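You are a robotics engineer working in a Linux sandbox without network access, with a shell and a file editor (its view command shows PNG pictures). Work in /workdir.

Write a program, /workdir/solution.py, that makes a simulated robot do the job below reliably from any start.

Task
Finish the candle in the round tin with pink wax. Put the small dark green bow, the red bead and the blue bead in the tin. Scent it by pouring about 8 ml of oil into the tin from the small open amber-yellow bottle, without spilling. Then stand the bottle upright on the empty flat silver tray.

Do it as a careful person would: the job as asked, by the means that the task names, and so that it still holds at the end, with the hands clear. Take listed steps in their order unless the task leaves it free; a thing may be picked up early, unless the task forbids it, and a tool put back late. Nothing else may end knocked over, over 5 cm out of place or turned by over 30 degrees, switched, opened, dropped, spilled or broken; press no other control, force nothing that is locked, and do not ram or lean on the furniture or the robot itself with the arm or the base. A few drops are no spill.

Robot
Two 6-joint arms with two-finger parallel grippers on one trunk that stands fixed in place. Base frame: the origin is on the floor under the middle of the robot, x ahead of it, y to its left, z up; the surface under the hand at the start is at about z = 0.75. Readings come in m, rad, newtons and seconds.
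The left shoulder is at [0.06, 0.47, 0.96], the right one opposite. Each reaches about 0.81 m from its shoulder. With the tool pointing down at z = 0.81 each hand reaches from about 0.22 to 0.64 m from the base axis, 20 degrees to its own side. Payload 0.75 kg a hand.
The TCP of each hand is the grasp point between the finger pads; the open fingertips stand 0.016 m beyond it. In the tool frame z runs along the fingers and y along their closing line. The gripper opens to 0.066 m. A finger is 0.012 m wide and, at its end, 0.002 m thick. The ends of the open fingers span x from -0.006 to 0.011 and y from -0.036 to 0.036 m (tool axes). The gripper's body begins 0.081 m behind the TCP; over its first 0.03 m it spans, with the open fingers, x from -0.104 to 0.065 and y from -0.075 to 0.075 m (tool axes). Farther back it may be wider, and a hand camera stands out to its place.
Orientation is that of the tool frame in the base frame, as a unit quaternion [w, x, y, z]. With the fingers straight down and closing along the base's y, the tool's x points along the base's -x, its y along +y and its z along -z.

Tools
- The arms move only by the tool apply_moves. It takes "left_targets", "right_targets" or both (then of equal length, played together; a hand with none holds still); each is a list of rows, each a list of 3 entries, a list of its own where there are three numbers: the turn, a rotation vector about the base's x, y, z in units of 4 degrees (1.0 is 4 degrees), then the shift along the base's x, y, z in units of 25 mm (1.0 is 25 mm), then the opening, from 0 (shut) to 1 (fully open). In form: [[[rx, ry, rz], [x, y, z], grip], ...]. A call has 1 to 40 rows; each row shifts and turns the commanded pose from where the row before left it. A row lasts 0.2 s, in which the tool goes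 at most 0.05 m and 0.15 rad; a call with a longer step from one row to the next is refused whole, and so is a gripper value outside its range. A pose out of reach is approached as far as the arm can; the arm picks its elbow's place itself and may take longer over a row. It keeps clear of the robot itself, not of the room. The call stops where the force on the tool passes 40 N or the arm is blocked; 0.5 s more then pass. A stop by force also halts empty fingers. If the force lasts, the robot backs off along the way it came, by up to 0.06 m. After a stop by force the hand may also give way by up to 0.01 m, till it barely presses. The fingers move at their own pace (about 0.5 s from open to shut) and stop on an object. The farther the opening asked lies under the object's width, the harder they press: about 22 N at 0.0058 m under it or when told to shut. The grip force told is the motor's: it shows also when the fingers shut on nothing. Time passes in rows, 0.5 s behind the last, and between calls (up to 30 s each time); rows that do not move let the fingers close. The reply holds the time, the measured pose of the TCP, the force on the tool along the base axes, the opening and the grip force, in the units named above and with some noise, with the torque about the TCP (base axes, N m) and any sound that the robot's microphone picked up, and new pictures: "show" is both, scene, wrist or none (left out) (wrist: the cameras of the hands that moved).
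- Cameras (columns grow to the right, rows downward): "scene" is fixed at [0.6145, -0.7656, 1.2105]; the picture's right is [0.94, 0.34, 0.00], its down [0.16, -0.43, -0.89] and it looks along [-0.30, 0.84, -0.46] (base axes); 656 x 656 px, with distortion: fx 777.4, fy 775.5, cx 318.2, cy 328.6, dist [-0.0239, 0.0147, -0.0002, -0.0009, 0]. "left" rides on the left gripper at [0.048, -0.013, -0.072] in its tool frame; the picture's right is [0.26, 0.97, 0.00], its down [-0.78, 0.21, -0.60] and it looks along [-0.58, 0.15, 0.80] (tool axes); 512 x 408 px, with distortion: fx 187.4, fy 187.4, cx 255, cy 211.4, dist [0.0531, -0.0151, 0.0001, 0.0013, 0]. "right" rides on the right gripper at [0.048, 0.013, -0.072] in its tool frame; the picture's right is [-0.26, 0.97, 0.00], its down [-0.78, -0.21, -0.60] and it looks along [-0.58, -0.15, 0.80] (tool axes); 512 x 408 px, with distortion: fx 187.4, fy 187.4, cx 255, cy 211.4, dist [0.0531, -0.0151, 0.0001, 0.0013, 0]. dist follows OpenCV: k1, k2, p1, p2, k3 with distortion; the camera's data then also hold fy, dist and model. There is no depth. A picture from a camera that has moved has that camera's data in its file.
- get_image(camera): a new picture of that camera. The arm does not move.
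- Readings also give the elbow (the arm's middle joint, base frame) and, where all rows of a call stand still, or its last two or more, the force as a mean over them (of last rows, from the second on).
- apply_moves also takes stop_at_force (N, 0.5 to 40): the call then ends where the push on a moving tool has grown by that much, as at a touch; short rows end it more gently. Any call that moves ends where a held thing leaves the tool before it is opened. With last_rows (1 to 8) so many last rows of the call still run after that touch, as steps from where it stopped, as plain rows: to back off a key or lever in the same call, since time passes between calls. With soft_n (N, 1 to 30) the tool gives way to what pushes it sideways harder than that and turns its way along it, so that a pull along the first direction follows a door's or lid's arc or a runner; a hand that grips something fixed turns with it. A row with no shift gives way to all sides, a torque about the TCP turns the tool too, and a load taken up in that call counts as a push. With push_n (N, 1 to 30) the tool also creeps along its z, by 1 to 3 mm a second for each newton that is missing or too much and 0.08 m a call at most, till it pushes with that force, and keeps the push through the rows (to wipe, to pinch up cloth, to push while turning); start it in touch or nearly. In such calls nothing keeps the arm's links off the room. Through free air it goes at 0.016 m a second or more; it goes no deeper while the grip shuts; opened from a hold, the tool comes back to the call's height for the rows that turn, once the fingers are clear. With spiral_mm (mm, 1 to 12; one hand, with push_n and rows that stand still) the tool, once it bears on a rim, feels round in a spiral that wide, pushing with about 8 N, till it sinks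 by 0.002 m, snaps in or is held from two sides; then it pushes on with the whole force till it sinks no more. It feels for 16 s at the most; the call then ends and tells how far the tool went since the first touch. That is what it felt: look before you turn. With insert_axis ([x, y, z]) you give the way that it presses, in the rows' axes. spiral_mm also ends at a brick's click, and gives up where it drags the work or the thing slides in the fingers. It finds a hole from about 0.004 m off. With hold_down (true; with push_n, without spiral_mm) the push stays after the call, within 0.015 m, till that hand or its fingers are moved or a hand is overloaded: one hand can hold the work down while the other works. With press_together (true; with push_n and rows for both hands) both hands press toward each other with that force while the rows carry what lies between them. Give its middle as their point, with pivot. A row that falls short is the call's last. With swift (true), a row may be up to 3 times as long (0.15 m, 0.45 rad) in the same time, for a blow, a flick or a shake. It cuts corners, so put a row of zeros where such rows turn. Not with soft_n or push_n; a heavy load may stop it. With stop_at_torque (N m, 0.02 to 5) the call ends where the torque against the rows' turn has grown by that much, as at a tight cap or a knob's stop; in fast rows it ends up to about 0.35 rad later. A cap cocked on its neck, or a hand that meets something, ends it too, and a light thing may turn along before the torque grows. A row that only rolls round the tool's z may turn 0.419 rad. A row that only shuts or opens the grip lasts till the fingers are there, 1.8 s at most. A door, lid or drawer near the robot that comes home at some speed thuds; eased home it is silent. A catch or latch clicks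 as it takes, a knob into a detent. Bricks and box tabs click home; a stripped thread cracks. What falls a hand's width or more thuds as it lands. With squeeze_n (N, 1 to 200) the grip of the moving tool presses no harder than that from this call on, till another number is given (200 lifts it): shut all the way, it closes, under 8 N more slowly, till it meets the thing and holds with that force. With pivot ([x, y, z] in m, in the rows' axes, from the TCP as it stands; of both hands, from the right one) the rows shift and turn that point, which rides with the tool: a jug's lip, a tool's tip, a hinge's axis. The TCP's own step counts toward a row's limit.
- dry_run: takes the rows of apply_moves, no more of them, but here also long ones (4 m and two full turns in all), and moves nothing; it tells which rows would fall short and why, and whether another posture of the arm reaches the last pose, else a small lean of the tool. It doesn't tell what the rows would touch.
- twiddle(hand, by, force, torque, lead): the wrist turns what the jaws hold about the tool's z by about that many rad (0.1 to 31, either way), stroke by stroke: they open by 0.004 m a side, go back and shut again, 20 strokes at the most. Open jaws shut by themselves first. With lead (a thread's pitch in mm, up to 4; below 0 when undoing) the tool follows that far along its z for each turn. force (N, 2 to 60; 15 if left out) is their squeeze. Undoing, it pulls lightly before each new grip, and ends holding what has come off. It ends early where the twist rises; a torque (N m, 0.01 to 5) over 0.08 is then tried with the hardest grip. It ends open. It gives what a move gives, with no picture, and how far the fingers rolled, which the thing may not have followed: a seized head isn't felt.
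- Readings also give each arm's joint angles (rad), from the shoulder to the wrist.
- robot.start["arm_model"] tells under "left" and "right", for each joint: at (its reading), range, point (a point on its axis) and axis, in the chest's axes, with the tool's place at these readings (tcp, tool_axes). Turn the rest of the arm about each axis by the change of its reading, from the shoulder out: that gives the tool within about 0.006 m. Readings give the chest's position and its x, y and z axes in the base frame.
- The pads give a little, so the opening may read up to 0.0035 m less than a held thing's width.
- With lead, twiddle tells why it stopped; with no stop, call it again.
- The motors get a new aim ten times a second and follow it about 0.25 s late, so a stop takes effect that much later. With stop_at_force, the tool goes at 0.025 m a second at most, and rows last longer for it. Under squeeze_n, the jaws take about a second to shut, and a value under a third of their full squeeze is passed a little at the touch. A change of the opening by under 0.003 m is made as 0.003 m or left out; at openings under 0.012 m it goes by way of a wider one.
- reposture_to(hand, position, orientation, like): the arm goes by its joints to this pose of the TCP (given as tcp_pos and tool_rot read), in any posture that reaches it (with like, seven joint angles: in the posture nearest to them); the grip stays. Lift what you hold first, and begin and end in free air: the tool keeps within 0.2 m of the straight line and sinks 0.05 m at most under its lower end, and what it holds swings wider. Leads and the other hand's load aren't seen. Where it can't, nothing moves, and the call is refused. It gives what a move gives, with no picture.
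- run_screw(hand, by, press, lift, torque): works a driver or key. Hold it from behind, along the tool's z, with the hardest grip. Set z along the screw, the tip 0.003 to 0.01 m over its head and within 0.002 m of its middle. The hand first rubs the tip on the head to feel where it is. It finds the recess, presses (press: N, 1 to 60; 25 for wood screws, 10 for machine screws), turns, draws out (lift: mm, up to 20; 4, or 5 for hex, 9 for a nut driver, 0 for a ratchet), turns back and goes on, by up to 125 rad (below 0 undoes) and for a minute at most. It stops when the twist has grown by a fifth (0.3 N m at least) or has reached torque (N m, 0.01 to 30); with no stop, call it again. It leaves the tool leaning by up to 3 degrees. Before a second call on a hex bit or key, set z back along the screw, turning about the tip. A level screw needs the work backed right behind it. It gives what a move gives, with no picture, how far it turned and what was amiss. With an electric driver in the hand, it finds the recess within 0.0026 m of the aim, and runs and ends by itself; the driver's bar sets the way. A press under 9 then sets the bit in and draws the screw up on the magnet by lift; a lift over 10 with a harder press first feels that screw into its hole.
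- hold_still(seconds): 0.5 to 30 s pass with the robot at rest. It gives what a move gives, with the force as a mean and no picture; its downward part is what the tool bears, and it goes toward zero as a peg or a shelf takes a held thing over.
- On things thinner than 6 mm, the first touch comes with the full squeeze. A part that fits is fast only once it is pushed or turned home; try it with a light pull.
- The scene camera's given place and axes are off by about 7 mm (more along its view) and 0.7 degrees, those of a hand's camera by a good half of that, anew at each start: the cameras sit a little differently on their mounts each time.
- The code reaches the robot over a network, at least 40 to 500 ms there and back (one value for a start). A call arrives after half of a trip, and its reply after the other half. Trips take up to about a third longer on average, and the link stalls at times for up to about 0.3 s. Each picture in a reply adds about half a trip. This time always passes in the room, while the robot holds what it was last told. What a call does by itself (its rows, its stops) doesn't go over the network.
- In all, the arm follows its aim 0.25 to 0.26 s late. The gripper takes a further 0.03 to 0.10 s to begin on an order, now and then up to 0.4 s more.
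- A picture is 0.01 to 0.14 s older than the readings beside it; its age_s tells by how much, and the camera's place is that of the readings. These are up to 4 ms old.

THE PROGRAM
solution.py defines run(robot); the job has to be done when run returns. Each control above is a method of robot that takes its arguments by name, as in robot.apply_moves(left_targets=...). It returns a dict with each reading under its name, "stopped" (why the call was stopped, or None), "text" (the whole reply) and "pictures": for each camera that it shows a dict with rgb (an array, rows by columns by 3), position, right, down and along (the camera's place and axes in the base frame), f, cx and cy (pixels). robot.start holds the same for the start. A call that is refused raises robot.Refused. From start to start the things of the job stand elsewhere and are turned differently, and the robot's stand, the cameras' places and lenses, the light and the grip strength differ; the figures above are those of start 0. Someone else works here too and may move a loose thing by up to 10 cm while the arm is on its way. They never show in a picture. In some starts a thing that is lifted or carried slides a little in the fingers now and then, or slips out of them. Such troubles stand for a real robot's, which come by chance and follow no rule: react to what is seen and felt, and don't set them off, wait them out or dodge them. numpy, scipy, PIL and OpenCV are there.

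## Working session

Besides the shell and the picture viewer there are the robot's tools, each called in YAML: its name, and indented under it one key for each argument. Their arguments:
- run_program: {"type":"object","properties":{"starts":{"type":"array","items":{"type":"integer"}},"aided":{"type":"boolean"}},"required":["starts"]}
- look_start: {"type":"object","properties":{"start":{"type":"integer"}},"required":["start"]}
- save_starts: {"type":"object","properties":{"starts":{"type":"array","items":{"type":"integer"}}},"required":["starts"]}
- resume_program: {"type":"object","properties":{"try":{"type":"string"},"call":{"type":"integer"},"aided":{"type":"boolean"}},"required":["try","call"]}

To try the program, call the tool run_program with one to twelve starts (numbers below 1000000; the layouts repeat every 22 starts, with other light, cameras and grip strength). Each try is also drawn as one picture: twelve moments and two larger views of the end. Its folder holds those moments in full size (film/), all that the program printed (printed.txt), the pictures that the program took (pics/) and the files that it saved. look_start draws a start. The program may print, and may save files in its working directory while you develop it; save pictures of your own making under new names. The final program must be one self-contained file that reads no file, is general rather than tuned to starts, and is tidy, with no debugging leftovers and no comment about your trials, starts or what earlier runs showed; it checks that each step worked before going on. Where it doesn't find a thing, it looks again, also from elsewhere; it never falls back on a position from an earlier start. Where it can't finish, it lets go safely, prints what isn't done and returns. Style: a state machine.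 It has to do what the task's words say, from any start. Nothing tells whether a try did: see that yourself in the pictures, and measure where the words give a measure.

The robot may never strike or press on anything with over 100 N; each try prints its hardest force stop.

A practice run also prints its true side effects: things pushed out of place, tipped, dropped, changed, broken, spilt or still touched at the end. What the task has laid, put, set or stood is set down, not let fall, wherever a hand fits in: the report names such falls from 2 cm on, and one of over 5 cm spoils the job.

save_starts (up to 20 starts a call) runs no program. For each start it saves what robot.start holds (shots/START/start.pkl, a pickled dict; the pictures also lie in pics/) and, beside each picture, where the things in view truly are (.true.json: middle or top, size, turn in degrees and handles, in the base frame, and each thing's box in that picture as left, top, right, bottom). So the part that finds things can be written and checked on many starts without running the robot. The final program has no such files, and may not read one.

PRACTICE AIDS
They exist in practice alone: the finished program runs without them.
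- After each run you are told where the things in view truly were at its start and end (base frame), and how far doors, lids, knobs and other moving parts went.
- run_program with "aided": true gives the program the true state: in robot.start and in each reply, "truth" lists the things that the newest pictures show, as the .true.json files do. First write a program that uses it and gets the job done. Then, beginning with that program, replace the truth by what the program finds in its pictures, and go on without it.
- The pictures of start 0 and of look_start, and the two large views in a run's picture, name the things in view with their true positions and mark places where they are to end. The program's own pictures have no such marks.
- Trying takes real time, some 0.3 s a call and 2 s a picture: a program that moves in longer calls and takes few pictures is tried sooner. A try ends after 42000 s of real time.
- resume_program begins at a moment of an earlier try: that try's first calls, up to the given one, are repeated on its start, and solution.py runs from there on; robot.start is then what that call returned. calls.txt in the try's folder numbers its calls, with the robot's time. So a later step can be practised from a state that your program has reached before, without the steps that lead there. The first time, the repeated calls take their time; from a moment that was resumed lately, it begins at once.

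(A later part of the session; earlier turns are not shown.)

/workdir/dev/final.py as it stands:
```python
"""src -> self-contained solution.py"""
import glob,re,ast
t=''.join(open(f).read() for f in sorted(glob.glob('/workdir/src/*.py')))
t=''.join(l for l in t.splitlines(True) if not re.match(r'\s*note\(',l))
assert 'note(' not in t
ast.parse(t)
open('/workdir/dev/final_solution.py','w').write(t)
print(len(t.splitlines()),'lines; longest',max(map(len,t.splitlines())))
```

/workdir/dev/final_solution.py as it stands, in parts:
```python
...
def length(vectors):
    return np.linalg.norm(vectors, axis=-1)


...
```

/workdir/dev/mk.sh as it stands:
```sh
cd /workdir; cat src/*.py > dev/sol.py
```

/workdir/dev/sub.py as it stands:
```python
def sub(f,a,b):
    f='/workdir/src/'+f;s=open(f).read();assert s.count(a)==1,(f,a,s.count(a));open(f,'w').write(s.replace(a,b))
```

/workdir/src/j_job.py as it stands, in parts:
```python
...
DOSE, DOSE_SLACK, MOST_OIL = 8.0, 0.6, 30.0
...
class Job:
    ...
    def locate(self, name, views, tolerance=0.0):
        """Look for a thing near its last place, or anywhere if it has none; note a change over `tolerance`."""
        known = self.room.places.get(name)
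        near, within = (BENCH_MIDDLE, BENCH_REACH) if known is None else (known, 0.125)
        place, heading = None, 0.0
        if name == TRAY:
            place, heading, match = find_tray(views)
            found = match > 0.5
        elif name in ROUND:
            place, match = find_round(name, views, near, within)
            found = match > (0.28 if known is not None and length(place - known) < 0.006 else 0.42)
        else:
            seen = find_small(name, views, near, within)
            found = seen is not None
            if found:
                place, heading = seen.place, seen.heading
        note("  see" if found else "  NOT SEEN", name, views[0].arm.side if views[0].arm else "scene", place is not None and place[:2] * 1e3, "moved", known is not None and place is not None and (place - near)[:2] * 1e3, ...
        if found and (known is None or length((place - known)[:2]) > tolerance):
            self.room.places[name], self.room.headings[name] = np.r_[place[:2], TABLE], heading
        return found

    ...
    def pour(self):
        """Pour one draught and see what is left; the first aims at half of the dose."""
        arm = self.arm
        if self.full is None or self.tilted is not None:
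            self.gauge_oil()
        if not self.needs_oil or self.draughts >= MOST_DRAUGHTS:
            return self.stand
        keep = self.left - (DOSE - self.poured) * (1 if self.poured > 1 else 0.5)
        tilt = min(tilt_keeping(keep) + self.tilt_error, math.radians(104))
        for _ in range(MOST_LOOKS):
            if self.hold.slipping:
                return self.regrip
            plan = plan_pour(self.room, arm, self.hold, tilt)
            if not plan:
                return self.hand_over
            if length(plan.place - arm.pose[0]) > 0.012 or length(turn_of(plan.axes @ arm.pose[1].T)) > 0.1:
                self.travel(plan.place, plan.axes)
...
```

```bash
cd /workdir; cat src/f_large.py; cat dev/sub.py
```

```text
# ---------------------------------------------------------------------------------------------
# Larger things, found by their shape

BOTTLE, TRAY = "bottle", "tray"
BOTTLE_RADIUS, NECK_RADIUS, BOTTLE_HEIGHT = 0.0175, 0.0145, 0.067
BORE, NECK_BORE, BOTTLE_FLOOR = 0.0163, 0.0132, 0.0015
BOTTLE_SIDE = np.array([(0, BORE)] + [(h, BOTTLE_RADIUS) for h in np.linspace(0.004, 0.048, 8)]
                       + [(h, NECK_RADIUS) for h in np.linspace(0.053, BOTTLE_HEIGHT, 4)])
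TIN_RADIUS, TIN_HEIGHT, WAX_RADIUS, WAX_LEVEL = 0.028, 0.026, 0.0255, TABLE + 0.014
TRAY_HALF, TRAY_HEIGHT, TRAY_FLOOR = np.array([0.11, 0.065]), 0.012, TABLE + 0.004
POT_RADIUS, POT_RIM = 0.07, TABLE + 0.129
HANDLE_END, HANDLE_HALF_WIDTH, HANDLE_LEVEL = 0.185, 0.012, TABLE + 0.125
CELL = 0.004


def chart(z):
    """A level grid over the part of the bench that the arms can work in."""
    x, y = np.meshgrid(np.arange(0.15, 0.9, CELL), np.arange(-0.5, 0.55, CELL), indexing="ij")
    return np.stack([x, y, np.full_like(x, z)], -1)


def overhead(views, measure, points):
    """The mean of a measure of colour over the views that show each point from above; 0 where none does."""
    total, count = 0, 0.5
    for view in views:
        shown = view.shows(points) & (unit(points - view.place)[..., 2] < -0.3)
        total, count = total + shown * measure(sample(view.colour, view.project(points))), count + shown
    return (total / count).astype(np.float32)


def greyness(colour):
    """1 on bare metal, -1 on the bench, 0 on anything else."""
    r, g, b = np.moveaxis(colour, -1, 0)
    return 1.0 * ((np.abs(ratio(r, b)) < 0.22) & (np.abs(ratio(r, g)) < 0.12) & (g > 0.27)) - woodiness(colour)


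def find_tray(views):
    """The tray's middle and heading, and how well it matches (1 at best)."""
    grid = chart(TABLE + 0.006)
    grey = overhead(views, greyness, grid)
    offsets = grid[:71, :71] - grid[35, 35]
    best = (-1, None, None)
    for heading in np.radians(np.arange(0, 180, 3)):
        beyond = (np.abs(offsets @ rot(2, heading))[..., :2] - TRAY_HALF).max(-1)
        inside, around = beyond < -0.003, (beyond > 0.003) & (beyond < 0.016)
        match = cv2.filter2D(grey, -1, (inside / inside.sum() - around / around.sum()) / 2, borderType=cv2.BORDER_CONSTANT)
        if match.max() > best[0]:
            best = (match.max(), grid.reshape(-1, 3)[match.argmax()], heading)
    return best[1], best[2], best[0]


def find_pot(views):
    """The middle of the melting pot's rim, the heading of its wire handle, and how well the rim matches."""
    grid = chart(POT_RIM)
    light = overhead(views, lambda colour: np.log(colour.min(-1) + 0.1) - np.log(0.4), grid)
    offsets = grid[:41, :41] - grid[20, 20]
    radii, angles = length(offsets), np.arctan2(offsets[..., 1], offsets[..., 0])
    match = 0
    for part in range(12):
        sector = np.floor(angles * 6 / math.pi) % 12 == part
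        rim, well = sector & (np.abs(radii - POT_RADIUS) < 0.004), sector & (np.abs(radii - POT_RADIUS + 0.016) < 0.006)
        match = match + np.tanh(cv2.filter2D(light, -1, rim / rim.sum() - well / well.sum()) / 0.25) / 12
    middle = grid.reshape(-1, 3)[match.argmax()] * [1, 1, 0] + HANDLE_LEVEL * UP

    headings = np.radians(np.arange(90, 270, 1.0))[:, None]
    spine = middle + np.linspace(POT_RADIUS + 0.03, HANDLE_END - 0.012, 12)[:, None] * level(headings)
    aside = level(headings + math.pi / 2)
    votes = 0
    for view in views:
        gap = 0.002 * view.focal[0] / length(middle - view.place) + 0.5
        for offset in np.outer([-1, 1], HANDLE_HALF_WIDTH + np.array([-0.003, 0, 0.003])).ravel():
            left, right = (view.across(view.yellow, spine + (offset + step) * aside, gap) for step in (0.003, -0.003))
            votes = votes + np.tanh(np.minimum(-left, right).clip(0) / 0.1).mean(-1) ** 2
    return middle, headings[votes.argmax(), 0], match.max()


def around_bottle(eye, foot, axis):
    """Directions square to bottles' axes, toward the eye and to its side, and the distance to the eye."""
    toward = eye - foot
    toward = toward - (toward * axis).sum(-1, keepdims=True) * axis
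    return unit(toward)[:, None], np.cross(axis, unit(toward))[:, None], length(toward)[:, None, None]


def bottle_outline(eye, foot, axis):
    """The outlines of bottles as seen from `eye`."""
    toward, aside, distance = around_bottle(eye, foot, axis)
    heights, radii = BOTTLE_SIDE[:, :1], BOTTLE_SIDE[:, 1:]
    grazing = np.arccos(np.minimum(radii / distance, 1))
    above = ((eye - foot) * axis).sum(-1)[:, None, None] > BOTTLE_HEIGHT
    share = np.linspace(0, 1, 8)[1:-1, None]
    mouth = grazing[:, -1:] + share * (np.where(above, 2 * math.pi, 0) - 2 * grazing[:, -1:])
    angles = np.concatenate([grazing, mouth, -grazing[:, ::-1], (2 * share - 1) * grazing[:, :1], grazing[:, :1]], 1)
    order = np.r_[np.arange(len(radii)), [-1] * 6, np.arange(len(radii))[::-1], [0] * 7]
    return foot[:, None] + heights[order] * axis[:, None] + radii[order] * (np.cos(angles) * toward + np.sin(angles) * aside)


def bottle_hint(view, feet):
    """How much yellower than their surroundings the places over these feet are."""
    body = feet[:, None] + np.outer([0.012, 0.03, 0.048], UP)
    aside = 0.026 * unit(np.cross(UP, view.place - feet))[:, None]
    middle, left, right = (sample(view.yellow, view.project(body + k * aside)) for k in (0, 1, -1))
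    return (np.clip(middle - np.maximum(left, right), -0.1, 0.25) * view.shows(body)).mean(-1)


def tin_hint(view, feet):
    """How much of the wax would be pink, less how much around it is."""
    rings = feet[:, None, None] + np.multiply.outer([0.012, 0.045], level(np.arange(6) * math.pi / 3)) + 0.018 * UP
    pink = (KINDS[TIN].colour(*np.moveaxis(sample(view.colour, view.project(rings)), -1, 0)) > 1) & view.shows(rings)
    return pink.mean(-1) @ [1, -1]


def tin_outline(_, feet):
    return feet[:, None] + TIN_RADIUS * level(np.linspace(2 * math.pi, 0, 33)) + TIN_HEIGHT * UP


# For each round thing: its outline as seen from a place, the shade that is greater on the left of that, and a cheap hint.
ROUND = {
    BOTTLE: (lambda eye, feet: bottle_outline(eye, feet, UP + 0 * feet), lambda view: view.amber, bottle_hint),
    TIN: (tin_outline, lambda view: view.yellow, tin_hint),
}


def find_round(name, views, near, within, floor=TABLE):
    """The middle of the foot of the bottle or the tin, and how well its outline matches there (1 at best)."""
    outline, shade, hint = ROUND[name]
    feet = chart(floor).reshape(-1, 3)
    feet = feet[length((feet - near)[:, :2]) < within]
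    hints = sum(hint(view, feet) for view in views)

    def score(trials, coarse):
        trials = np.c_[trials, np.full(len(trials), floor)]
        gaps = [1 + (0.0007 + 0.004 * coarse) * view.focal[0] / length(trials[0] - view.place) for view in views]
        return sum(np.tanh(-view.across(shade(view), outline(view.place, trials), gap) / 0.2).mean(-1) for view, gap in zip(views, gaps))

    starts = [near]
    for _ in range(2 + 6 // len(views)):
        starts.append(feet[hints.argmax()])
        hints[length(feet - starts[-1]) < 0.02] = -np.inf
    flat, match = max((search(score, start[:2], [0.007] * 2, 7, 150) for start in starts), key=lambda pair: pair[1])
    foot = np.r_[flat, floor]
    return foot, match / max(0.7, sum(view.shows(outline(view.place, foot[None])).mean() for view in views))


def find_in_wax(name, view, tin):
    """Where a trinket lies in the tin, from a picture taken above it; None if it isn't seen there."""
    points = lattice(range(-23, 24), range(-23, 24), [0])
    points = points[length(points) < WAX_RADIUS - 0.002] + [*tin[:2], WAX_LEVEL]
    points = points[view.shows(points)]
    if len(points) < 500:
        return None
    colour = sample(view.colour, view.project(points))
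    if name == BOW:
        matches = colour.max(-1) < 0.45 * np.median(colour.max(-1))
    else:
        matches = KINDS[name].colour(*colour.T) > 1.4
    note("  wax", name, len(points), matches.sum())
    return np.median(points[matches], axis=0) if 20 < matches.sum() < 400 else None


def sub(f,a,b):
    f='/workdir/src/'+f;s=open(f).read();assert s.count(a)==1,(f,a,s.count(a));open(f,'w').write(s.replace(a,b))
```

```bash
cd /workdir/dev; cat > ed.py <<'P'
from sub import sub
sub('j_job.py','''            found = match > (0.28 if known is not None and length(place - known) < 0.006 else 0.42)
''','''            stayed = known is not None and length(place - known) < 0.006
            found = match > (0.28 if stayed else 0.42 if views[0].arm else 0.68)     # from afar, hands pass for things
''')
sub('j_job.py','''        """Pour one draught and see what is left; the first aims at half of the dose."""''',
'''        """Pour one draught and see what is left; the more is still to pour, the shorter the draught aims."""''')
sub('j_job.py','''        keep = self.left - (DOSE - self.poured) * (1 if self.poured > 1 else 0.5)
''','''        rest = min(DOSE - self.poured, DOSE)
        keep = self.left - rest * (1 - 0.5 * (rest / DOSE) ** 2)
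''')
P
python3 ed.py; sh mk.sh; python3 final.py; cp final_solution.py ../solution.py; cp final_solution.py cand_039.py; python3 -m pyflakes ../solution.py 2>&1 | head; grep -nE "note|open\(|truth|pickle" ../solution.py
```

```text
1502 lines; longest 139
python3.13: No module named pyflakes
1109:        """Look for a thing near its last place, or anywhere if it has none; note a change over `tolerance`."""
```

run_program:
  starts: [115,116,117,118,119,120,121,122,123,124,125,126]

```text
start 115: the program ran to its end; ended at 959 s after 502 calls; force stops 0; side effects: none; picture: runs/039_start115/film.png
truly, at the start (base frame, m): green resin bow middle [0.361, -0.268, 0.752], turned 87.0 degrees; candle tin middle [0.556, -0.106, 0.763], turned -174.0 degrees; red glass bead middle [0.356, -0.132, 0.757], turned 132.0 degrees; blue glass bead middle [0.493, -0.222, 0.757], turned 57.0 degrees; yellow fragrance oil bottle middle [0.572, -0.011, 0.783], turned 4.0 degrees; cooling tray middle [0.349, 0.225, 0.756], turned -46.0 degrees; yellow fragrance oil bottle cap middle [0.36, -0.09, 0.757], turned -90.0 degrees; white glass bead middle [0.48, -0.31, 0.757], turned -90.0 degrees; steel stirring spoon middle [0.678, 0.011, 0.858], turned 28.0 degrees; hot plate dial middle [0.625, -0.021, 0.778], turned to 0.0 degrees (shut 0.0, open 243.0); steel melting pot middle [0.669, 0.029, 0.85], turned -97.0 degrees; hot plate middle [0.71, 0.016, 0.785], turned -91.0 degrees; blue socket button middle [0.676, 0.242, 0.781], slid to -0.0 (shut 0.0, open 0.003)
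truly, at the end (base frame, m): green resin bow middle [0.547, -0.099, 0.756], turned 42.0 degrees; candle tin middle [0.556, -0.106, 0.763], turned -174.0 degrees; red glass bead middle [0.568, -0.107, 0.761], turned 48.0 degrees; blue glass bead middle [0.552, -0.121, 0.761], turned 161.0 degrees; yellow fragrance oil bottle middle [0.572, -0.011, 0.783], turned 4.0 degrees; cooling tray middle [0.349, 0.225, 0.756], turned -46.0 degrees; white glass bead middle [0.48, -0.31, 0.757], turned -90.0 degrees; steel tweezers middle [0.668, -0.408, 0.754], turned 1.0 degrees; tweezers leaf middle [0.655, -0.4, 0.755], turned to -0.0 degrees (shut 6.0, open 0.0); yellow fragrance oil bottle cap middle [0.36, -0.09, 0.757], turned -90.0 degrees
truly, parts that move: hot plate dial turns from 0 (shut) to 243 (open) degrees: 0 at the start, 0 to 0 on the way, 0 at the end; blue socket button slides from 0 (shut) to 3 (open) mm: -0 at the start, -0 to -0 on the way, -0 at the end; tweezers leaf turns from 6 (shut) to 0 (open) degrees: -0 at the start, -0 to -0 on the way, -0 at the end; yellow socket button slides from 0 (shut) to 3 (open) mm: -0 at the start, -0 to -0 on the way, -0 at the end; green socket button slides from 0 (shut) to 3 (open) mm: -0 at the start, -0 to -0 on the way, -0 at the end; red socket button slides from 0 (shut) to 3 (open) mm: -0 at the start, -0 to -0 on the way, -0 at the end
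approach: the bottle is out of reach
approach: the bottle is out of reach
approach: the bottle is out of reach
approach: the bottle is out of reach
approach: the bottle is out of reach
approach: the bottle is out of reach
approach: the bottle is out of reach
approach: the bottle is out of reach
approach: the bottle is out of reach
approach: the bottle is out of reach
not done: 0.0 ml of 8 ml of oil are poured
not done: the bottle does not stand on the tray

start 116: the program ran to its end; ended at 299 s after 182 calls; force stops 0; side effects: none; picture: runs/039_start116/film.png
truly, at the start (base frame, m): green resin bow middle [0.411, -0.176, 0.752], turned -172.0 degrees; candle tin middle [0.365, -0.1, 0.763], turned -33.0 degrees; red glass bead middle [0.254, -0.218, 0.757], turned -68.0 degrees; blue glass bead middle [0.525, -0.046, 0.757], turned -84.0 degrees; yellow fragrance oil bottle middle [0.383, 0.077, 0.783], turned -18.0 degrees; cooling tray middle [0.358, 0.286, 0.756], turned -3.0 degrees; yellow fragrance oil bottle cap middle [0.31, 0.01, 0.757], turned -90.0 degrees; white glass bead middle [0.43, -0.21, 0.757], turned -90.0 degrees; hot plate dial middle [0.575, 0.079, 0.778], turned to 0.0 degrees (shut 0.0, open 243.0); steel stirring spoon middle [0.628, 0.111, 0.858], turned 28.0 degrees; steel melting pot middle [0.619, 0.129, 0.85], turned -97.0 degrees; hot plate middle [0.66, 0.116, 0.785], turned -91.0 degrees; tweezers leaf middle [0.605, -0.3, 0.755], turned to -0.0 degrees (shut 6.0, open 0.0); steel tweezers middle [0.618, -0.308, 0.754], turned 1.0 degrees; blue socket button middle [0.626, 0.342, 0.781], slid to -0.0 (shut 0.0, open 0.003); hot plate plug middle [0.662, 0.32, 0.791], turned -95.0 degrees
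truly, at the end (base frame, m): candle tin middle [0.364, -0.102, 0.763], turned -33.0 degrees; red glass bead middle [0.367, -0.094, 0.761], turned 165.0 degrees; blue glass bead middle [0.378, -0.103, 0.761], turned -103.0 degrees; yellow fragrance oil bottle middle [0.36, 0.289, 0.787], turned 65.0 degrees; cooling tray middle [0.358, 0.286, 0.756], turned -3.0 degrees; white glass bead middle [0.43, -0.21, 0.757], turned -90.0 degrees; glue gun plug middle [0.563, 0.582, 0.757], turned -70.0 degrees; yellow socket button middle [0.631, 0.399, 0.781], slid to -0.0 (shut 0.0, open 0.003); green socket button middle [0.635, 0.454, 0.781], slid to -0.0 (shut 0.0, open 0.003); glue gun cord middle [0.626, 0.473, 0.763]; blue socket button middle [0.626, 0.342, 0.781], slid to -0.0 (shut 0.0, open 0.003); red socket button middle [0.64, 0.511, 0.781], slid to -0.0 (shut 0.0, open 0.003); power strip middle [0.654, 0.458, 0.765], turned -95.0 degrees; orange socket button middle [0.644, 0.567, 0.781], slid to -0.0 (shut 0.0, open 0.003); steel tweezers middle [0.618, -0.308, 0.754], turned 1.0 degrees; tweezers leaf middle [0.605, -0.3, 0.755], turned to -0.0 degrees (shut 6.0, open 0.0)
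truly, parts that move: hot plate dial turns from 0 (shut) to 243 (open) degrees: 0 at the start, 0 to 0 on the way, 0 at the end; tweezers leaf turns from 6 (shut) to 0 (open) degrees: -0 at the start, -0 to -0 on the way, -0 at the end; blue socket button slides from 0 (shut) to 3 (open) mm: -0 at the start, -0 to -0 on the way, -0 at the end; yellow socket button slides from 0 (shut) to 3 (open) mm: -0 at the start, -0 to -0 on the way, -0 at the end; green socket button slides from 0 (shut) to 3 (open) mm: -0 at the start, -0 to -0 on the way, -0 at the end; red socket button slides from 0 (shut) to 3 (open) mm: -0 at the start, -0 to -0 on the way, -0 at the end; orange socket button slides from 0 (shut) to 3 (open) mm: -0 at the start, -0 to -0 on the way, -0 at the end
7.7 ml of 8 ml of oil are poured

start 117: the program ran to its end; ended at 326 s after 216 calls; force stops 0; side effects: none; picture: runs/039_start117/film.png
truly, at the start (base frame, m): green resin bow middle [0.323, -0.055, 0.752], turned 102.0 degrees; candle tin middle [0.554, -0.046, 0.763], turned 68.0 degrees; red glass bead middle [0.411, -0.157, 0.757], turned -43.0 degrees; blue glass bead middle [0.445, 0.011, 0.757], turned 65.0 degrees; yellow fragrance oil bottle middle [0.525, 0.106, 0.783], turned 127.0 degrees; cooling tray middle [0.474, 0.25, 0.756], turned -70.0 degrees; yellow fragrance oil bottle cap middle [0.36, 0.01, 0.757], turned -90.0 degrees; white glass bead middle [0.48, -0.21, 0.757], turned -90.0 degrees; hot plate dial middle [0.625, 0.079, 0.778], turned to 0.0 degrees (shut 0.0, open 243.0); tweezers leaf middle [0.655, -0.3, 0.755], turned to -0.0 degrees (shut 6.0, open 0.0); steel tweezers middle [0.668, -0.308, 0.754], turned 1.0 degrees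; steel stirring spoon middle [0.678, 0.111, 0.858], turned 28.0 degrees
truly, at the end (base frame, m): candle tin middle [0.557, -0.049, 0.763], turned 56.0 degrees; red glass bead middle [0.569, -0.054, 0.761], turned -54.0 degrees; blue glass bead middle [0.55, -0.055, 0.761], turned 38.0 degrees; yellow fragrance oil bottle middle [0.477, 0.249, 0.787], turned 152.0 degrees; cooling tray middle [0.475, 0.25, 0.756], turned -70.0 degrees; white glass bead middle [0.48, -0.21, 0.757], turned -90.0 degrees; glue gun plug middle [0.613, 0.582, 0.757], turned -70.0 degrees; green socket button middle [0.685, 0.454, 0.781], slid to -0.0 (shut 0.0, open 0.003); glue gun cord middle [0.676, 0.473, 0.763]
truly, parts that move: hot plate dial turns from 0 (shut) to 243 (open) degrees: 0 at the start, 0 to 0 on the way, 0 at the end; tweezers leaf turns from 6 (shut) to 0 (open) degrees: -0 at the start, -0 to -0 on the way, -0 at the end; blue socket button slides from 0 (shut) to 3 (open) mm: -0 at the start, -0 to -0 on the way, -0 at the end; yellow socket button slides from 0 (shut) to 3 (open) mm: -0 at the start, -0 to -0 on the way, -0 at the end; green socket button slides from 0 (shut) to 3 (open) mm: -0 at the start, -0 to -0 on the way, -0 at the end
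8.0 ml of 8 ml of oil are poured

start 118: the program ran to its end; ended at 333 s after 190 calls; force stops 0; side effects: none; picture: runs/039_start118/film.png
truly, at the start (base frame, m): green resin bow middle [0.415, -0.36, 0.752], turned -37.0 degrees; candle tin middle [0.57, -0.192, 0.763], turned 94.0 degrees; red glass bead middle [0.301, -0.215, 0.757], turned -70.0 degrees; blue glass bead middle [0.64, -0.288, 0.757], turned 55.0 degrees; yellow fragrance oil bottle middle [0.547, -0.096, 0.783], turned -110.0 degrees; cooling tray middle [0.485, 0.159, 0.756], turned -165.0 degrees; yellow fragrance oil bottle cap middle [0.36, -0.09, 0.757], turned -90.0 degrees; white glass bead middle [0.48, -0.31, 0.757], turned -90.0 degrees; hot plate dial middle [0.625, -0.021, 0.778], turned to 0.0 degrees (shut 0.0, open 243.0); steel stirring spoon middle [0.678, 0.011, 0.858], turned 28.0 degrees; steel melting pot middle [0.669, 0.029, 0.85], turned -97.0 degrees; tweezers leaf middle [0.655, -0.4, 0.755], turned to -0.0 degrees (shut 6.0, open 0.0); steel tweezers middle [0.668, -0.408, 0.754], turned 1.0 degrees; hot plate middle [0.71, 0.016, 0.785], turned -91.0 degrees
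truly, at the end (base frame, m): candle tin middle [0.571, -0.19, 0.763], turned 96.0 degrees; red glass bead middle [0.575, -0.176, 0.761], turned -60.0 degrees; blue glass bead middle [0.565, -0.186, 0.761], turned 38.0 degrees; yellow fragrance oil bottle middle [0.48, 0.089, 0.787], turned -79.0 degrees; cooling tray middle [0.485, 0.159, 0.756], turned -165.0 degrees; white glass bead middle [0.48, -0.31, 0.757], turned -90.0 degrees; steel tweezers middle [0.668, -0.408, 0.754], turned 1.0 degrees; tweezers leaf middle [0.655, -0.4, 0.755], turned to -0.0 degrees (shut 6.0, open 0.0); yellow fragrance oil bottle cap middle [0.36, -0.09, 0.757], turned -90.0 degrees
truly, parts that move: hot plate dial turns from 0 (shut) to 243 (open) degrees: 0 at the start, 0 to 0 on the way, 0 at the end; tweezers leaf turns from 6 (shut) to 0 (open) degrees: -0 at the start, -0 to -0 on the way, -0 at the end; blue socket button slides from 0 (shut) to 3 (open) mm: -0 at the start, -0 to -0 on the way, -0 at the end; yellow socket button slides from 0 (shut) to 3 (open) mm: -0 at the start, -0 to -0 on the way, -0 at the end; green socket button slides from 0 (shut) to 3 (open) mm: -0 at the start, -0 to -0 on the way, -0 at the end; red socket button slides from 0 (shut) to 3 (open) mm: -0 at the start, -0 to -0 on the way, -0 at the end; pink table drawer slides from 0 (shut) to 210 (open) mm: 0 at the start, 0 to 0 on the way, 0 at the end; kitchen scale tare button slides from 0 (shut) to 2 (open) mm: -0 at the start, -0 to -0 on the way, -0 at the end
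7.9 ml of 8 ml of oil are poured

start 119: the program ran to its end; ended at 318 s after 182 calls; force stops 0; side effects: none; picture: runs/039_start119/film.png
truly, at the start (base frame, m): green resin bow middle [0.346, -0.145, 0.752], turned -133.0 degrees; candle tin middle [0.435, -0.156, 0.763], turned 81.0 degrees; red glass bead middle [0.417, -0.263, 0.757], turned -67.0 degrees; blue glass bead middle [0.543, -0.155, 0.757], turned 23.0 degrees; yellow fragrance oil bottle middle [0.416, -0.076, 0.783], turned 57.0 degrees; cooling tray middle [0.468, 0.117, 0.756], turned 152.0 degrees; white glass bead middle [0.48, -0.31, 0.757], turned -90.0 degrees; yellow fragrance oil bottle cap middle [0.36, -0.09, 0.757], turned -90.0 degrees; tweezers leaf middle [0.655, -0.4, 0.755], turned to -0.0 degrees (shut 6.0, open 0.0); steel tweezers middle [0.668, -0.408, 0.754], turned 1.0 degrees; hot plate dial middle [0.625, -0.021, 0.778], turned to 0.0 degrees (shut 0.0, open 243.0); steel stirring spoon middle [0.678, 0.011, 0.858], turned 28.0 degrees; steel melting pot middle [0.669, 0.029, 0.85], turned -97.0 degrees; hot plate middle [0.71, 0.016, 0.785], turned -91.0 degrees
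truly, at the end (base frame, m): green resin bow middle [0.424, -0.149, 0.756], turned -125.0 degrees; candle tin middle [0.434, -0.156, 0.763], turned 81.0 degrees; red glass bead middle [0.443, -0.161, 0.761], turned -126.0 degrees; blue glass bead middle [0.425, -0.166, 0.76], turned -31.0 degrees; yellow fragrance oil bottle middle [0.454, 0.076, 0.787], turned 103.0 degrees; cooling tray middle [0.468, 0.117, 0.756], turned 152.0 degrees; white glass bead middle [0.48, -0.31, 0.757], turned -90.0 degrees; steel tweezers middle [0.668, -0.408, 0.754], turned 1.0 degrees; tweezers leaf middle [0.655, -0.4, 0.755], turned to -0.0 degrees (shut 6.0, open 0.0); yellow fragrance oil bottle cap middle [0.36, -0.09, 0.757], turned -90.0 degrees
truly, parts that move: tweezers leaf turns from 6 (shut) to 0 (open) degrees: -0 at the start, -0 to -0 on the way, -0 at the end; hot plate dial turns from 0 (shut) to 243 (open) degrees: 0 at the start, 0 to 0 on the way, 0 at the end; blue socket button slides from 0 (shut) to 3 (open) mm: -0 at the start, -0 to -0 on the way, -0 at the end; yellow socket button slides from 0 (shut) to 3 (open) mm: -0 at the start, -0 to -0 on the way, -0 at the end; green socket button slides from 0 (shut) to 3 (open) mm: -0 at the start, -0 to -0 on the way, -0 at the end; red socket button slides from 0 (shut) to 3 (open) mm: -0 at the start, -0 to -0 on the way, -0 at the end; orange socket button slides from 0 (shut) to 3 (open) mm: -0 at the start, -0 to -0 on the way, -0 at the end; kitchen scale tare button slides from 0 (shut) to 2 (open) mm: -0 at the start, -0 to -0 on the way, -0 at the end
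7.5 ml of 8 ml of oil are poured

start 120: the program ran to its end; ended at 335 s after 213 calls; force stops 0; side effects: none; picture: runs/039_start120/film.png
truly, at the start (base frame, m): green resin bow middle [0.502, -0.058, 0.752], turned -20.0 degrees; candle tin middle [0.395, -0.064, 0.763], turned 143.0 degrees; red glass bead middle [0.263, -0.097, 0.757], turned -137.0 degrees; blue glass bead middle [0.554, -0.204, 0.757], turned 3.0 degrees; yellow fragrance oil bottle middle [0.451, 0.098, 0.783], turned -108.0 degrees; cooling tray middle [0.425, 0.275, 0.756], turned -82.0 degrees; yellow fragrance oil bottle cap middle [0.31, 0.01, 0.757], turned -90.0 degrees; white glass bead middle [0.43, -0.21, 0.757], turned -90.0 degrees; hot plate dial middle [0.575, 0.079, 0.778], turned to 0.0 degrees (shut 0.0, open 243.0); steel stirring spoon middle [0.628, 0.111, 0.858], turned 28.0 degrees; steel melting pot middle [0.619, 0.129, 0.85], turned -97.0 degrees; tweezers leaf middle [0.605, -0.3, 0.755], turned to -0.0 degrees (shut 6.0, open 0.0); steel tweezers middle [0.618, -0.308, 0.754], turned 1.0 degrees; hot plate middle [0.66, 0.116, 0.785], turned -91.0 degrees; curled wax shaving middle [0.674, -0.273, 0.751], turned 78.0 degrees; curled wax shaving middle [0.653, -0.333, 0.751], turned -67.0 degrees
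truly, at the end (base frame, m): green resin bow middle [0.39, -0.076, 0.764], turned 66.0 degrees; candle tin middle [0.394, -0.06, 0.763], turned 131.0 degrees; red glass bead middle [0.381, -0.058, 0.761], turned 179.0 degrees; blue glass bead middle [0.405, -0.058, 0.761], turned -16.0 degrees; yellow fragrance oil bottle middle [0.425, 0.273, 0.787], turned -69.0 degrees; cooling tray middle [0.425, 0.275, 0.756], turned -82.0 degrees; white glass bead middle [0.43, -0.21, 0.757], turned -90.0 degrees; glue gun plug middle [0.563, 0.582, 0.757], turned -70.0 degrees; yellow socket button middle [0.631, 0.399, 0.781], slid to -0.0 (shut 0.0, open 0.003); green socket button middle [0.635, 0.454, 0.781], slid to -0.0 (shut 0.0, open 0.003); glue gun cord middle [0.626, 0.473, 0.763]; blue socket button middle [0.626, 0.342, 0.781], slid to -0.0 (shut 0.0, open 0.003); red socket button middle [0.64, 0.511, 0.781], slid to -0.0 (shut 0.0, open 0.003); orange socket button middle [0.644, 0.567, 0.781], slid to -0.0 (shut 0.0, open 0.003); power strip middle [0.654, 0.458, 0.765], turned -95.0 degrees; steel tweezers middle [0.618, -0.308, 0.754], turned 1.0 degrees
truly, parts that move: hot plate dial turns from 0 (shut) to 243 (open) degrees: 0 at the start, 0 to 0 on the way, 0 at the end; tweezers leaf turns from 6 (shut) to 0 (open) degrees: -0 at the start, -0 to -0 on the way, -0 at the end; blue socket button slides from 0 (shut) to 3 (open) mm: -0 at the start, -0 to -0 on the way, -0 at the end; yellow socket button slides from 0 (shut) to 3 (open) mm: -0 at the start, -0 to -0 on the way, -0 at the end; green socket button slides from 0 (shut) to 3 (open) mm: -0 at the start, -0 to -0 on the way, -0 at the end; red socket button slides from 0 (shut) to 3 (open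) mm: -0 at the start, -0 to -0 on the way, -0 at the end; orange socket button slides from 0 (shut) to 3 (open) mm: -0 at the start, -0 to -0 on the way, -0 at the end
7.9 ml of 8 ml of oil are poured

start 121: the program ran to its end; ended at 302 s after 177 calls; force stops 0; side effects: none; picture: runs/039_start121/film.png
truly, at the start (base frame, m): green resin bow middle [0.339, -0.075, 0.752], turned -179.0 degrees; candle tin middle [0.568, -0.003, 0.763], turned -45.0 degrees; red glass bead middle [0.269, -0.066, 0.757], turned 44.0 degrees; blue glass bead middle [0.384, -0.174, 0.757], turned -80.0 degrees; yellow fragrance oil bottle middle [0.461, 0.138, 0.783], turned 101.0 degrees; cooling tray middle [0.356, 0.327, 0.756], turned -129.0 degrees; yellow fragrance oil bottle cap middle [0.36, 0.01, 0.757], turned -90.0 degrees; white glass bead middle [0.48, -0.21, 0.757], turned -90.0 degrees; hot plate dial middle [0.625, 0.079, 0.778], turned to 0.0 degrees (shut 0.0, open 243.0); steel stirring spoon middle [0.678, 0.111, 0.858], turned 28.0 degrees; steel melting pot middle [0.669, 0.129, 0.85], turned -97.0 degrees; hot plate middle [0.71, 0.116, 0.785], turned -91.0 degrees
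truly, at the end (base frame, m): candle tin middle [0.563, -0.002, 0.763], turned -45.0 degrees; red glass bead middle [0.549, 0.002, 0.76], turned 87.0 degrees; blue glass bead middle [0.559, -0.015, 0.761], turned -102.0 degrees; yellow fragrance oil bottle middle [0.373, 0.318, 0.787], turned 131.0 degrees; cooling tray middle [0.356, 0.327, 0.756], turned -129.0 degrees; white glass bead middle [0.48, -0.21, 0.757], turned -90.0 degrees; glue gun plug middle [0.613, 0.583, 0.757], turned -70.0 degrees; green socket button middle [0.685, 0.454, 0.781], slid to -0.0 (shut 0.0, open 0.003); glue gun cord middle [0.676, 0.473, 0.763]; blue socket button middle [0.676, 0.342, 0.781], slid to -0.0 (shut 0.0, open 0.003)
truly, parts that move: hot plate dial turns from 0 (shut) to 243 (open) degrees: 0 at the start, 0 to 0 on the way, 0 at the end; blue socket button slides from 0 (shut) to 3 (open) mm: -0 at the start, -0 to -0 on the way, -0 at the end; green socket button slides from 0 (shut) to 3 (open) mm: -0 at the start, -0 to -0 on the way, -0 at the end; yellow socket button slides from 0 (shut) to 3 (open) mm: -0 at the start, -0 to -0 on the way, -0 at the end; tweezers leaf turns from 6 (shut) to 0 (open) degrees: -0 at the start, -0 to -0 on the way, -0 at the end; red socket button slides from 0 (shut) to 3 (open) mm: -0 at the start, -0 to -0 on the way, -0 at the end
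7.6 ml of 8 ml of oil are poured

start 122: the program ran to its end; ended at 280 s after 184 calls; force stops 0; side effects: none; picture: runs/039_start122/film.png
truly, at the start (base frame, m): green resin bow middle [0.509, -0.351, 0.752], turned 69.0 degrees; candle tin middle [0.574, -0.16, 0.763], turned -108.0 degrees; red glass bead middle [0.272, -0.158, 0.757], turned -11.0 degrees; blue glass bead middle [0.409, -0.151, 0.757], turned 113.0 degrees; yellow fragrance oil bottle middle [0.564, -0.011, 0.783], turned -120.0 degrees; cooling tray middle [0.476, 0.197, 0.756], turned 98.0 degrees; white glass bead middle [0.48, -0.31, 0.757], turned -90.0 degrees; yellow fragrance oil bottle cap middle [0.36, -0.09, 0.757], turned -90.0 degrees; hot plate dial middle [0.625, -0.021, 0.778], turned to 0.0 degrees (shut 0.0, open 243.0); steel stirring spoon middle [0.678, 0.011, 0.858], turned 28.0 degrees; tweezers leaf middle [0.655, -0.4, 0.755], turned to -0.0 degrees (shut 6.0, open 0.0); steel tweezers middle [0.668, -0.408, 0.754], turned 1.0 degrees; steel melting pot middle [0.669, 0.029, 0.85], turned -97.0 degrees; blue socket button middle [0.676, 0.242, 0.781], slid to -0.0 (shut 0.0, open 0.003); hot plate middle [0.71, 0.016, 0.785], turned -91.0 degrees; hot plate plug middle [0.712, 0.22, 0.791], turned -95.0 degrees
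truly, at the end (base frame, m): candle tin middle [0.571, -0.16, 0.763], turned -107.0 degrees; red glass bead middle [0.579, -0.157, 0.761], turned -39.0 degrees; blue glass bead middle [0.567, -0.172, 0.761], turned 157.0 degrees; yellow fragrance oil bottle middle [0.412, 0.171, 0.787], turned -109.0 degrees; cooling tray middle [0.476, 0.197, 0.756], turned 98.0 degrees; white glass bead middle [0.48, -0.31, 0.757], turned -90.0 degrees; glue gun plug middle [0.613, 0.482, 0.757], turned -70.0 degrees; kitchen scale tare button middle [0.539, 0.725, 0.769], slid to -0.0 (shut 0.0, open 0.002); yellow fragrance oil bottle cap middle [0.36, -0.09, 0.757], turned -90.0 degrees; steel tweezers middle [0.668, -0.408, 0.754], turned 1.0 degrees; tweezers leaf middle [0.655, -0.4, 0.755], turned to -0.0 degrees (shut 6.0, open 0.0)
truly, parts that move: hot plate dial turns from 0 (shut) to 243 (open) degrees: 0 at the start, 0 to 0 on the way, 0 at the end; tweezers leaf turns from 6 (shut) to 0 (open) degrees: -0 at the start, -0 to -0 on the way, -0 at the end; blue socket button slides from 0 (shut) to 3 (open) mm: -0 at the start, -0 to -0 on the way, -0 at the end; yellow socket button slides from 0 (shut) to 3 (open) mm: -0 at the start, -0 to -0 on the way, -0 at the end; green socket button slides from 0 (shut) to 3 (open) mm: -0 at the start, -0 to -0 on the way, -0 at the end; red socket button slides from 0 (shut) to 3 (open) mm: -0 at the start, -0 to -0 on the way, -0 at the end; kitchen scale tare button slides from 0 (shut) to 2 (open) mm: -0 at the start, -0 to -0 on the way, -0 at the end
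7.4 ml of 8 ml of oil are poured

start 123: the program ran to its end; ended at 329 s after 188 calls; force stops 0; side effects: none; picture: runs/039_start123/film.png
truly, at the start (base frame, m): green resin bow middle [0.467, -0.367, 0.752], turned 7.0 degrees; candle tin middle [0.494, -0.128, 0.763], turned 163.0 degrees; red glass bead middle [0.488, -0.235, 0.757], turned 54.0 degrees; blue glass bead middle [0.446, -0.243, 0.757], turned 137.0 degrees; yellow fragrance oil bottle middle [0.557, 0.005, 0.783], turned -161.0 degrees; cooling tray middle [0.339, 0.263, 0.756], turned -165.0 degrees; yellow fragrance oil bottle cap middle [0.36, -0.09, 0.757], turned -90.0 degrees; white glass bead middle [0.48, -0.31, 0.757], turned -90.0 degrees; hot plate dial middle [0.625, -0.021, 0.778], turned to 0.0 degrees (shut 0.0, open 243.0); steel stirring spoon middle [0.678, 0.011, 0.858], turned 28.0 degrees; steel melting pot middle [0.669, 0.029, 0.85], turned -97.0 degrees; blue socket button middle [0.676, 0.242, 0.781], slid to -0.0 (shut 0.0, open 0.003); tweezers leaf middle [0.655, -0.4, 0.755], turned to -0.0 degrees (shut 6.0, open 0.0); steel tweezers middle [0.668, -0.408, 0.754], turned 1.0 degrees; hot plate middle [0.71, 0.016, 0.785], turned -91.0 degrees; hot plate plug middle [0.712, 0.22, 0.791], turned -95.0 degrees
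truly, at the end (base frame, m): candle tin middle [0.494, -0.127, 0.763], turned 161.0 degrees; red glass bead middle [0.487, -0.118, 0.761], turned -17.0 degrees; yellow fragrance oil bottle middle [0.333, 0.196, 0.787], turned -132.0 degrees; cooling tray middle [0.339, 0.263, 0.756], turned -165.0 degrees; white glass bead middle [0.48, -0.31, 0.757], turned -90.0 degrees; glue gun plug middle [0.613, 0.482, 0.757], turned -70.0 degrees; steel tweezers middle [0.668, -0.408, 0.754], turned 1.0 degrees; tweezers leaf middle [0.655, -0.4, 0.755], turned to -0.0 degrees (shut 6.0, open 0.0); yellow fragrance oil bottle cap middle [0.36, -0.09, 0.757], turned -90.0 degrees
truly, parts that move: hot plate dial turns from 0 (shut) to 243 (open) degrees: 0 at the start, 0 to 0 on the way, 0 at the end; blue socket button slides from 0 (shut) to 3 (open) mm: -0 at the start, -0 to -0 on the way, -0 at the end; tweezers leaf turns from 6 (shut) to 0 (open) degrees: -0 at the start, -0 to -0 on the way, -0 at the end; yellow socket button slides from 0 (shut) to 3 (open) mm: -0 at the start, -0 to -0 on the way, -0 at the end; green socket button slides from 0 (shut) to 3 (open) mm: -0 at the start, -0 to -0 on the way, -0 at the end; red socket button slides from 0 (shut) to 3 (open) mm: -0 at the start, -0 to -0 on the way, -0 at the end; pink table drawer slides from 0 (shut) to 210 (open) mm: 0 at the start, 0 to 0 on the way, 0 at the end
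8.1 ml of 8 ml of oil are poured

start 124: the program ran to its end; ended at 546 s after 318 calls; force stops 0; side effects: none; picture: runs/039_start124/film.png
truly, at the start (base frame, m): green resin bow middle [0.468, -0.261, 0.752], turned -14.0 degrees; candle tin middle [0.441, -0.149, 0.763], turned -92.0 degrees; red glass bead middle [0.281, -0.143, 0.757], turned 143.0 degrees; blue glass bead middle [0.567, -0.284, 0.757], turned 98.0 degrees; yellow fragrance oil bottle middle [0.33, -0.015, 0.783], turned -35.0 degrees; cooling tray middle [0.463, 0.155, 0.756], turned 92.0 degrees; yellow fragrance oil bottle cap middle [0.36, -0.09, 0.757], turned -90.0 degrees; white glass bead middle [0.48, -0.31, 0.757], turned -90.0 degrees; hot plate dial middle [0.625, -0.021, 0.778], turned to 0.0 degrees (shut 0.0, open 243.0); tweezers leaf middle [0.655, -0.399, 0.755], turned to -0.0 degrees (shut 6.0, open 0.0); steel tweezers middle [0.668, -0.408, 0.754], turned 1.0 degrees; steel stirring spoon middle [0.678, 0.011, 0.858], turned 28.0 degrees; steel melting pot middle [0.669, 0.029, 0.85], turned -97.0 degrees; hot plate middle [0.71, 0.016, 0.785], turned -91.0 degrees; blue socket button middle [0.676, 0.242, 0.781], slid to -0.0 (shut 0.0, open 0.003)
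truly, at the end (base frame, m): candle tin middle [0.441, -0.148, 0.763], turned -93.0 degrees; red glass bead middle [0.447, -0.136, 0.761], turned 56.0 degrees; blue glass bead middle [0.428, -0.144, 0.761], turned -177.0 degrees; yellow fragrance oil bottle middle [0.398, 0.13, 0.787], turned -21.0 degrees; cooling tray middle [0.463, 0.155, 0.756], turned 92.0 degrees; white glass bead middle [0.48, -0.31, 0.757], turned -90.0 degrees; glue gun plug middle [0.613, 0.483, 0.757], turned -70.0 degrees; yellow fragrance oil bottle cap middle [0.36, -0.09, 0.757], turned -90.0 degrees; steel tweezers middle [0.668, -0.408, 0.754], turned 1.0 degrees; tweezers leaf middle [0.655, -0.399, 0.755], turned to -0.0 degrees (shut 6.0, open 0.0)
truly, parts that move: hot plate dial turns from 0 (shut) to 243 (open) degrees: 0 at the start, 0 to 0 on the way, 0 at the end; tweezers leaf turns from 6 (shut) to 0 (open) degrees: -0 at the start, -0 to -0 on the way, -0 at the end; blue socket button slides from 0 (shut) to 3 (open) mm: -0 at the start, -0 to -0 on the way, -0 at the end; yellow socket button slides from 0 (shut) to 3 (open) mm: -0 at the start, -0 to -0 on the way, -0 at the end; green socket button slides from 0 (shut) to 3 (open) mm: -0 at the start, -0 to -0 on the way, -0 at the end; red socket button slides from 0 (shut) to 3 (open) mm: -0 at the start, -0 to -0 on the way, -0 at the end
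7.6 ml of 8 ml of oil are poured

start 125: the program ran to its end; ended at 315 s after 185 calls; force stops 0; side effects: none; picture: runs/039_start125/film.png
truly, at the start (base frame, m): green resin bow middle [0.619, -0.225, 0.752], turned -50.0 degrees; candle tin middle [0.492, -0.105, 0.763], turned -52.0 degrees; red glass bead middle [0.371, -0.1, 0.757], turned -115.0 degrees; blue glass bead middle [0.61, -0.129, 0.757], turned 148.0 degrees; yellow fragrance oil bottle middle [0.57, 0.089, 0.783], turned -44.0 degrees; cooling tray middle [0.39, 0.119, 0.756], turned 3.0 degrees; yellow fragrance oil bottle cap middle [0.41, -0.04, 0.757], turned -90.0 degrees; white glass bead middle [0.53, -0.26, 0.757], turned -90.0 degrees; hot plate dial middle [0.675, 0.029, 0.778], turned to 0.0 degrees (shut 0.0, open 243.0); steel stirring spoon middle [0.728, 0.061, 0.858], turned 28.0 degrees; steel melting pot middle [0.719, 0.079, 0.85], turned -97.0 degrees
truly, at the end (base frame, m): candle tin middle [0.489, -0.108, 0.763], turned -53.0 degrees; red glass bead middle [0.502, -0.1, 0.761], turned -91.0 degrees; blue glass bead middle [0.488, -0.098, 0.761], turned 114.0 degrees; yellow fragrance oil bottle middle [0.393, 0.12, 0.787], turned -11.0 degrees; cooling tray middle [0.39, 0.119, 0.756], turned 3.0 degrees; white glass bead middle [0.53, -0.26, 0.757], turned -90.0 degrees; glue gun plug middle [0.663, 0.532, 0.757], turned -70.0 degrees
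truly, parts that move: hot plate dial turns from 0 (shut) to 243 (open) degrees: 0 at the start, 0 to 0 on the way, 0 at the end; blue socket button slides from 0 (shut) to 3 (open) mm: -0 at the start, -0 to -0 on the way, -0 at the end; yellow socket button slides from 0 (shut) to 3 (open) mm: -0 at the start, -0 to -0 on the way, -0 at the end; green socket button slides from 0 (shut) to 3 (open) mm: -0 at the start, -0 to -0 on the way, -0 at the end; tweezers leaf turns from 6 (shut) to 0 (open) degrees: -0 at the start, -0 to -0 on the way, -0 at the end; pink table drawer slides from 0 (shut) to 210 (open) mm: 0 at the start, 0 to 0 on the way, 0 at the end
7.5 ml of 8 ml of oil are poured

start 126: the program ran to its end; ended at 638 s after 367 calls; force stops 0; side effects: none; picture: runs/039_start126/film.png
truly, at the start (base frame, m): green resin bow middle [0.366, -0.166, 0.752], turned -166.0 degrees; candle tin middle [0.422, -0.105, 0.763], turned 35.0 degrees; red glass bead middle [0.442, -0.215, 0.757], turned 138.0 degrees; blue glass bead middle [0.581, -0.082, 0.757], turned 137.0 degrees; yellow fragrance oil bottle middle [0.372, 0.0, 0.783], turned -4.0 degrees; cooling tray middle [0.415, 0.17, 0.756], turned -17.0 degrees; white glass bead middle [0.43, -0.26, 0.757], turned -90.0 degrees; yellow fragrance oil bottle cap middle [0.31, -0.04, 0.757], turned -90.0 degrees; steel stirring spoon middle [0.628, 0.061, 0.858], turned 28.0 degrees; hot plate dial middle [0.575, 0.029, 0.778], turned to 0.0 degrees (shut 0.0, open 243.0); steel melting pot middle [0.619, 0.079, 0.85], turned -97.0 degrees; tweezers leaf middle [0.605, -0.35, 0.755], turned to -0.0 degrees (shut 6.0, open 0.0); steel tweezers middle [0.618, -0.358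, 0.754], turned 1.0 degrees; hot plate middle [0.66, 0.066, 0.785], turned -91.0 degrees; blue socket button middle [0.626, 0.292, 0.781], slid to -0.0 (shut 0.0, open 0.003); hot plate plug middle [0.662, 0.27, 0.791], turned -95.0 degrees
truly, at the end (base frame, m): candle tin middle [0.424, -0.109, 0.763], turned 36.0 degrees; red glass bead middle [0.431, -0.095, 0.761], turned -104.0 degrees; blue glass bead middle [0.41, -0.113, 0.761], turned 70.0 degrees; yellow fragrance oil bottle middle [0.418, 0.172, 0.787], turned 107.0 degrees; cooling tray middle [0.415, 0.17, 0.756], turned -17.0 degrees; white glass bead middle [0.43, -0.26, 0.757], turned -90.0 degrees; glue gun plug middle [0.563, 0.532, 0.757], turned -70.0 degrees; green socket button middle [0.635, 0.404, 0.781], slid to -0.0 (shut 0.0, open 0.003); red socket button middle [0.64, 0.461, 0.781], slid to -0.0 (shut 0.0, open 0.003); glue gun cord middle [0.626, 0.423, 0.763]; yellow socket button middle [0.631, 0.349, 0.781], slid to -0.0 (shut 0.0, open 0.003); orange socket button middle [0.644, 0.517, 0.781], slid to -0.0 (shut 0.0, open 0.003); blue socket button middle [0.626, 0.292, 0.781], slid to -0.0 (shut 0.0, open 0.003); power strip middle [0.654, 0.408, 0.765], turned -95.0 degrees
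truly, parts that move: hot plate dial turns from 0 (shut) to 243 (open) degrees: 0 at the start, 0 to 0 on the way, 0 at the end; tweezers leaf turns from 6 (shut) to 0 (open) degrees: -0 at the start, -0 to -0 on the way, -0 at the end; blue socket button slides from 0 (shut) to 3 (open) mm: -0 at the start, -0 to -0 on the way, -0 at the end; yellow socket button slides from 0 (shut) to 3 (open) mm: -0 at the start, -0 to -0 on the way, -0 at the end; green socket button slides from 0 (shut) to 3 (open) mm: -0 at the start, -0 to -0 on the way, -0 at the end; orange socket button slides from 0 (shut) to 3 (open) mm: -0 at the start, -0 to -0 on the way, -0 at the end; red socket button slides from 0 (shut) to 3 (open) mm: -0 at the start, -0 to -0 on the way, -0 at the end
pour: the tin does not stay in place
8.1 ml of 8 ml of oil are poured
```

```bash
cd /workdir; ls runs/039_start123 runs/039_start123/pics | tr '\n' ' '; echo; cat dev/sheet.py; grep -E "worth" runs/028_start93/out.txt runs/020_start71/out.txt | tail -20
```

```text
runs/039_start123: calls.txt film film.png pics printed.txt solution.py  runs/039_start123/pics: 000_left.json 000_left.png 000_right.json 000_right.png 000_scene.json 000_scene.png 004_left.json 004_left.png 006_left.json 006_left.png 009_left.json 009_left.png 011_left.json 011_left.png 014_left.json 014_left.png 016_left.json 016_left.png 019_left.json 019_left.png 021_left.json 021_left.png 026_right.json 026_right.png 029_right.json 029_right.png 031_right.json 031_right.png 034_right.json 034_right.png 036_right.json 036_right.png 039_right.json 039_right.png 041_right.json 041_right.png 044_right.json 044_right.png 047_right.json 047_right.png 049_right.json 049_right.png 052_scene.json 052_scene.png 053_scene.json 053_scene.png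 055_right.json 055_right.png 058_right.json 058_right.png 060_right.json 060_right.png 062_right.json 062_right.png 065_right.json 065_right.png 072_scene.json 072_scene.png 074_right.json 074_right.png 080_right.json 080_right.png 081_scene.json 081_scene.png 083_right.json 083_right.png 089_right.json 089_right.png 092_right.json 092_right.png 098_scene.json 098_scene.png 100_right.json 100_right.png 106_right.json 106_right.png 107_scene.json 107_scene.png 109_right.json 109_right.png 116_right.json 116_right.png 119_right.json 119_right.png 125_scene.json 125_scene.png 127_right.json 127_right.png 136_right.json 136_right.png 137_scene.json 137_scene.png 139_right.json 139_right.png 146_right.json 146_right.png 149_right.json 149_right.png 156_right.json 156_right.png 157_scene.json 157_scene.png 159_right.json 159_right.png 160_right.json 160_right.png 162_right.json 162_right.png 163_right.json 163_right.png 173_right.json 173_right.png 174_right.json 174_right.png 175_right.json 175_right.png 183_right.json 183_right.png 184_right.json 184_right.png 185_right.json 185_right.png 186_right.json 186_right.png 195_right.json 195_right.png 196_right.json 196_right.png 197_right.json 197_right.png 204_right.json 204_right.png 205_right.json 205_right.png 207_right.json 207_right.png 208_scene.json 208_scene.png 214_right.json 214_right.png 218_right.json 218_right.png 219_scene.json 219_scene.png 
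import sys,os
from PIL import Image,ImageDraw
fs=sys.argv[1:];n=4;w,h=400,385
W=Image.new('RGB',(w*n,h*((len(fs)+n-1)//n)))
for i,a in enumerate(fs):
    run,p=a.split(':');im=Image.open(f'/workdir/runs/{run}/pics/{p}.png').convert('RGB')
    im=im.crop((130,70,400,330)).resize((w,h),Image.LANCZOS) if 'scene' not in p else im.resize((w,h))
    ImageDraw.Draw(im).text((4,4),a,fill=(0,255,255));W.paste(im,(w*(i%n),h*(i//n)))
W.save('/workdir/viz/sheet.png')
runs/028_start93/out.txt:  worth right [0.96 0.21]
runs/028_start93/out.txt:  worth left [-inf -inf]
runs/028_start93/out.txt:  worth right [ 0.92 -0.11]
runs/028_start93/out.txt:  worth left [0.23 -inf]
runs/028_start93/out.txt:  worth right [ 0.99 -0.15]
runs/028_start93/out.txt:  worth left [-inf -inf]
runs/028_start93/out.txt:  worth right [0.18 0.83 0.62]
runs/028_start93/out.txt:  worth left [-inf -inf  0.9]
runs/020_start71/out.txt:  worth right [0.96 0.36]
runs/020_start71/out.txt:  worth left [-inf -inf]
runs/020_start71/out.txt:  worth right [ 0.93 -0.02]
runs/020_start71/out.txt:  worth left [0.21 -inf]
runs/020_start71/out.txt:  worth right [ 0.98 -0.12]
runs/020_start71/out.txt:  worth left [-inf -inf]
runs/020_start71/out.txt:  worth right [0.14 0.83 0.63]
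runs/020_start71/out.txt:  worth left [-inf -inf  0.9]
```

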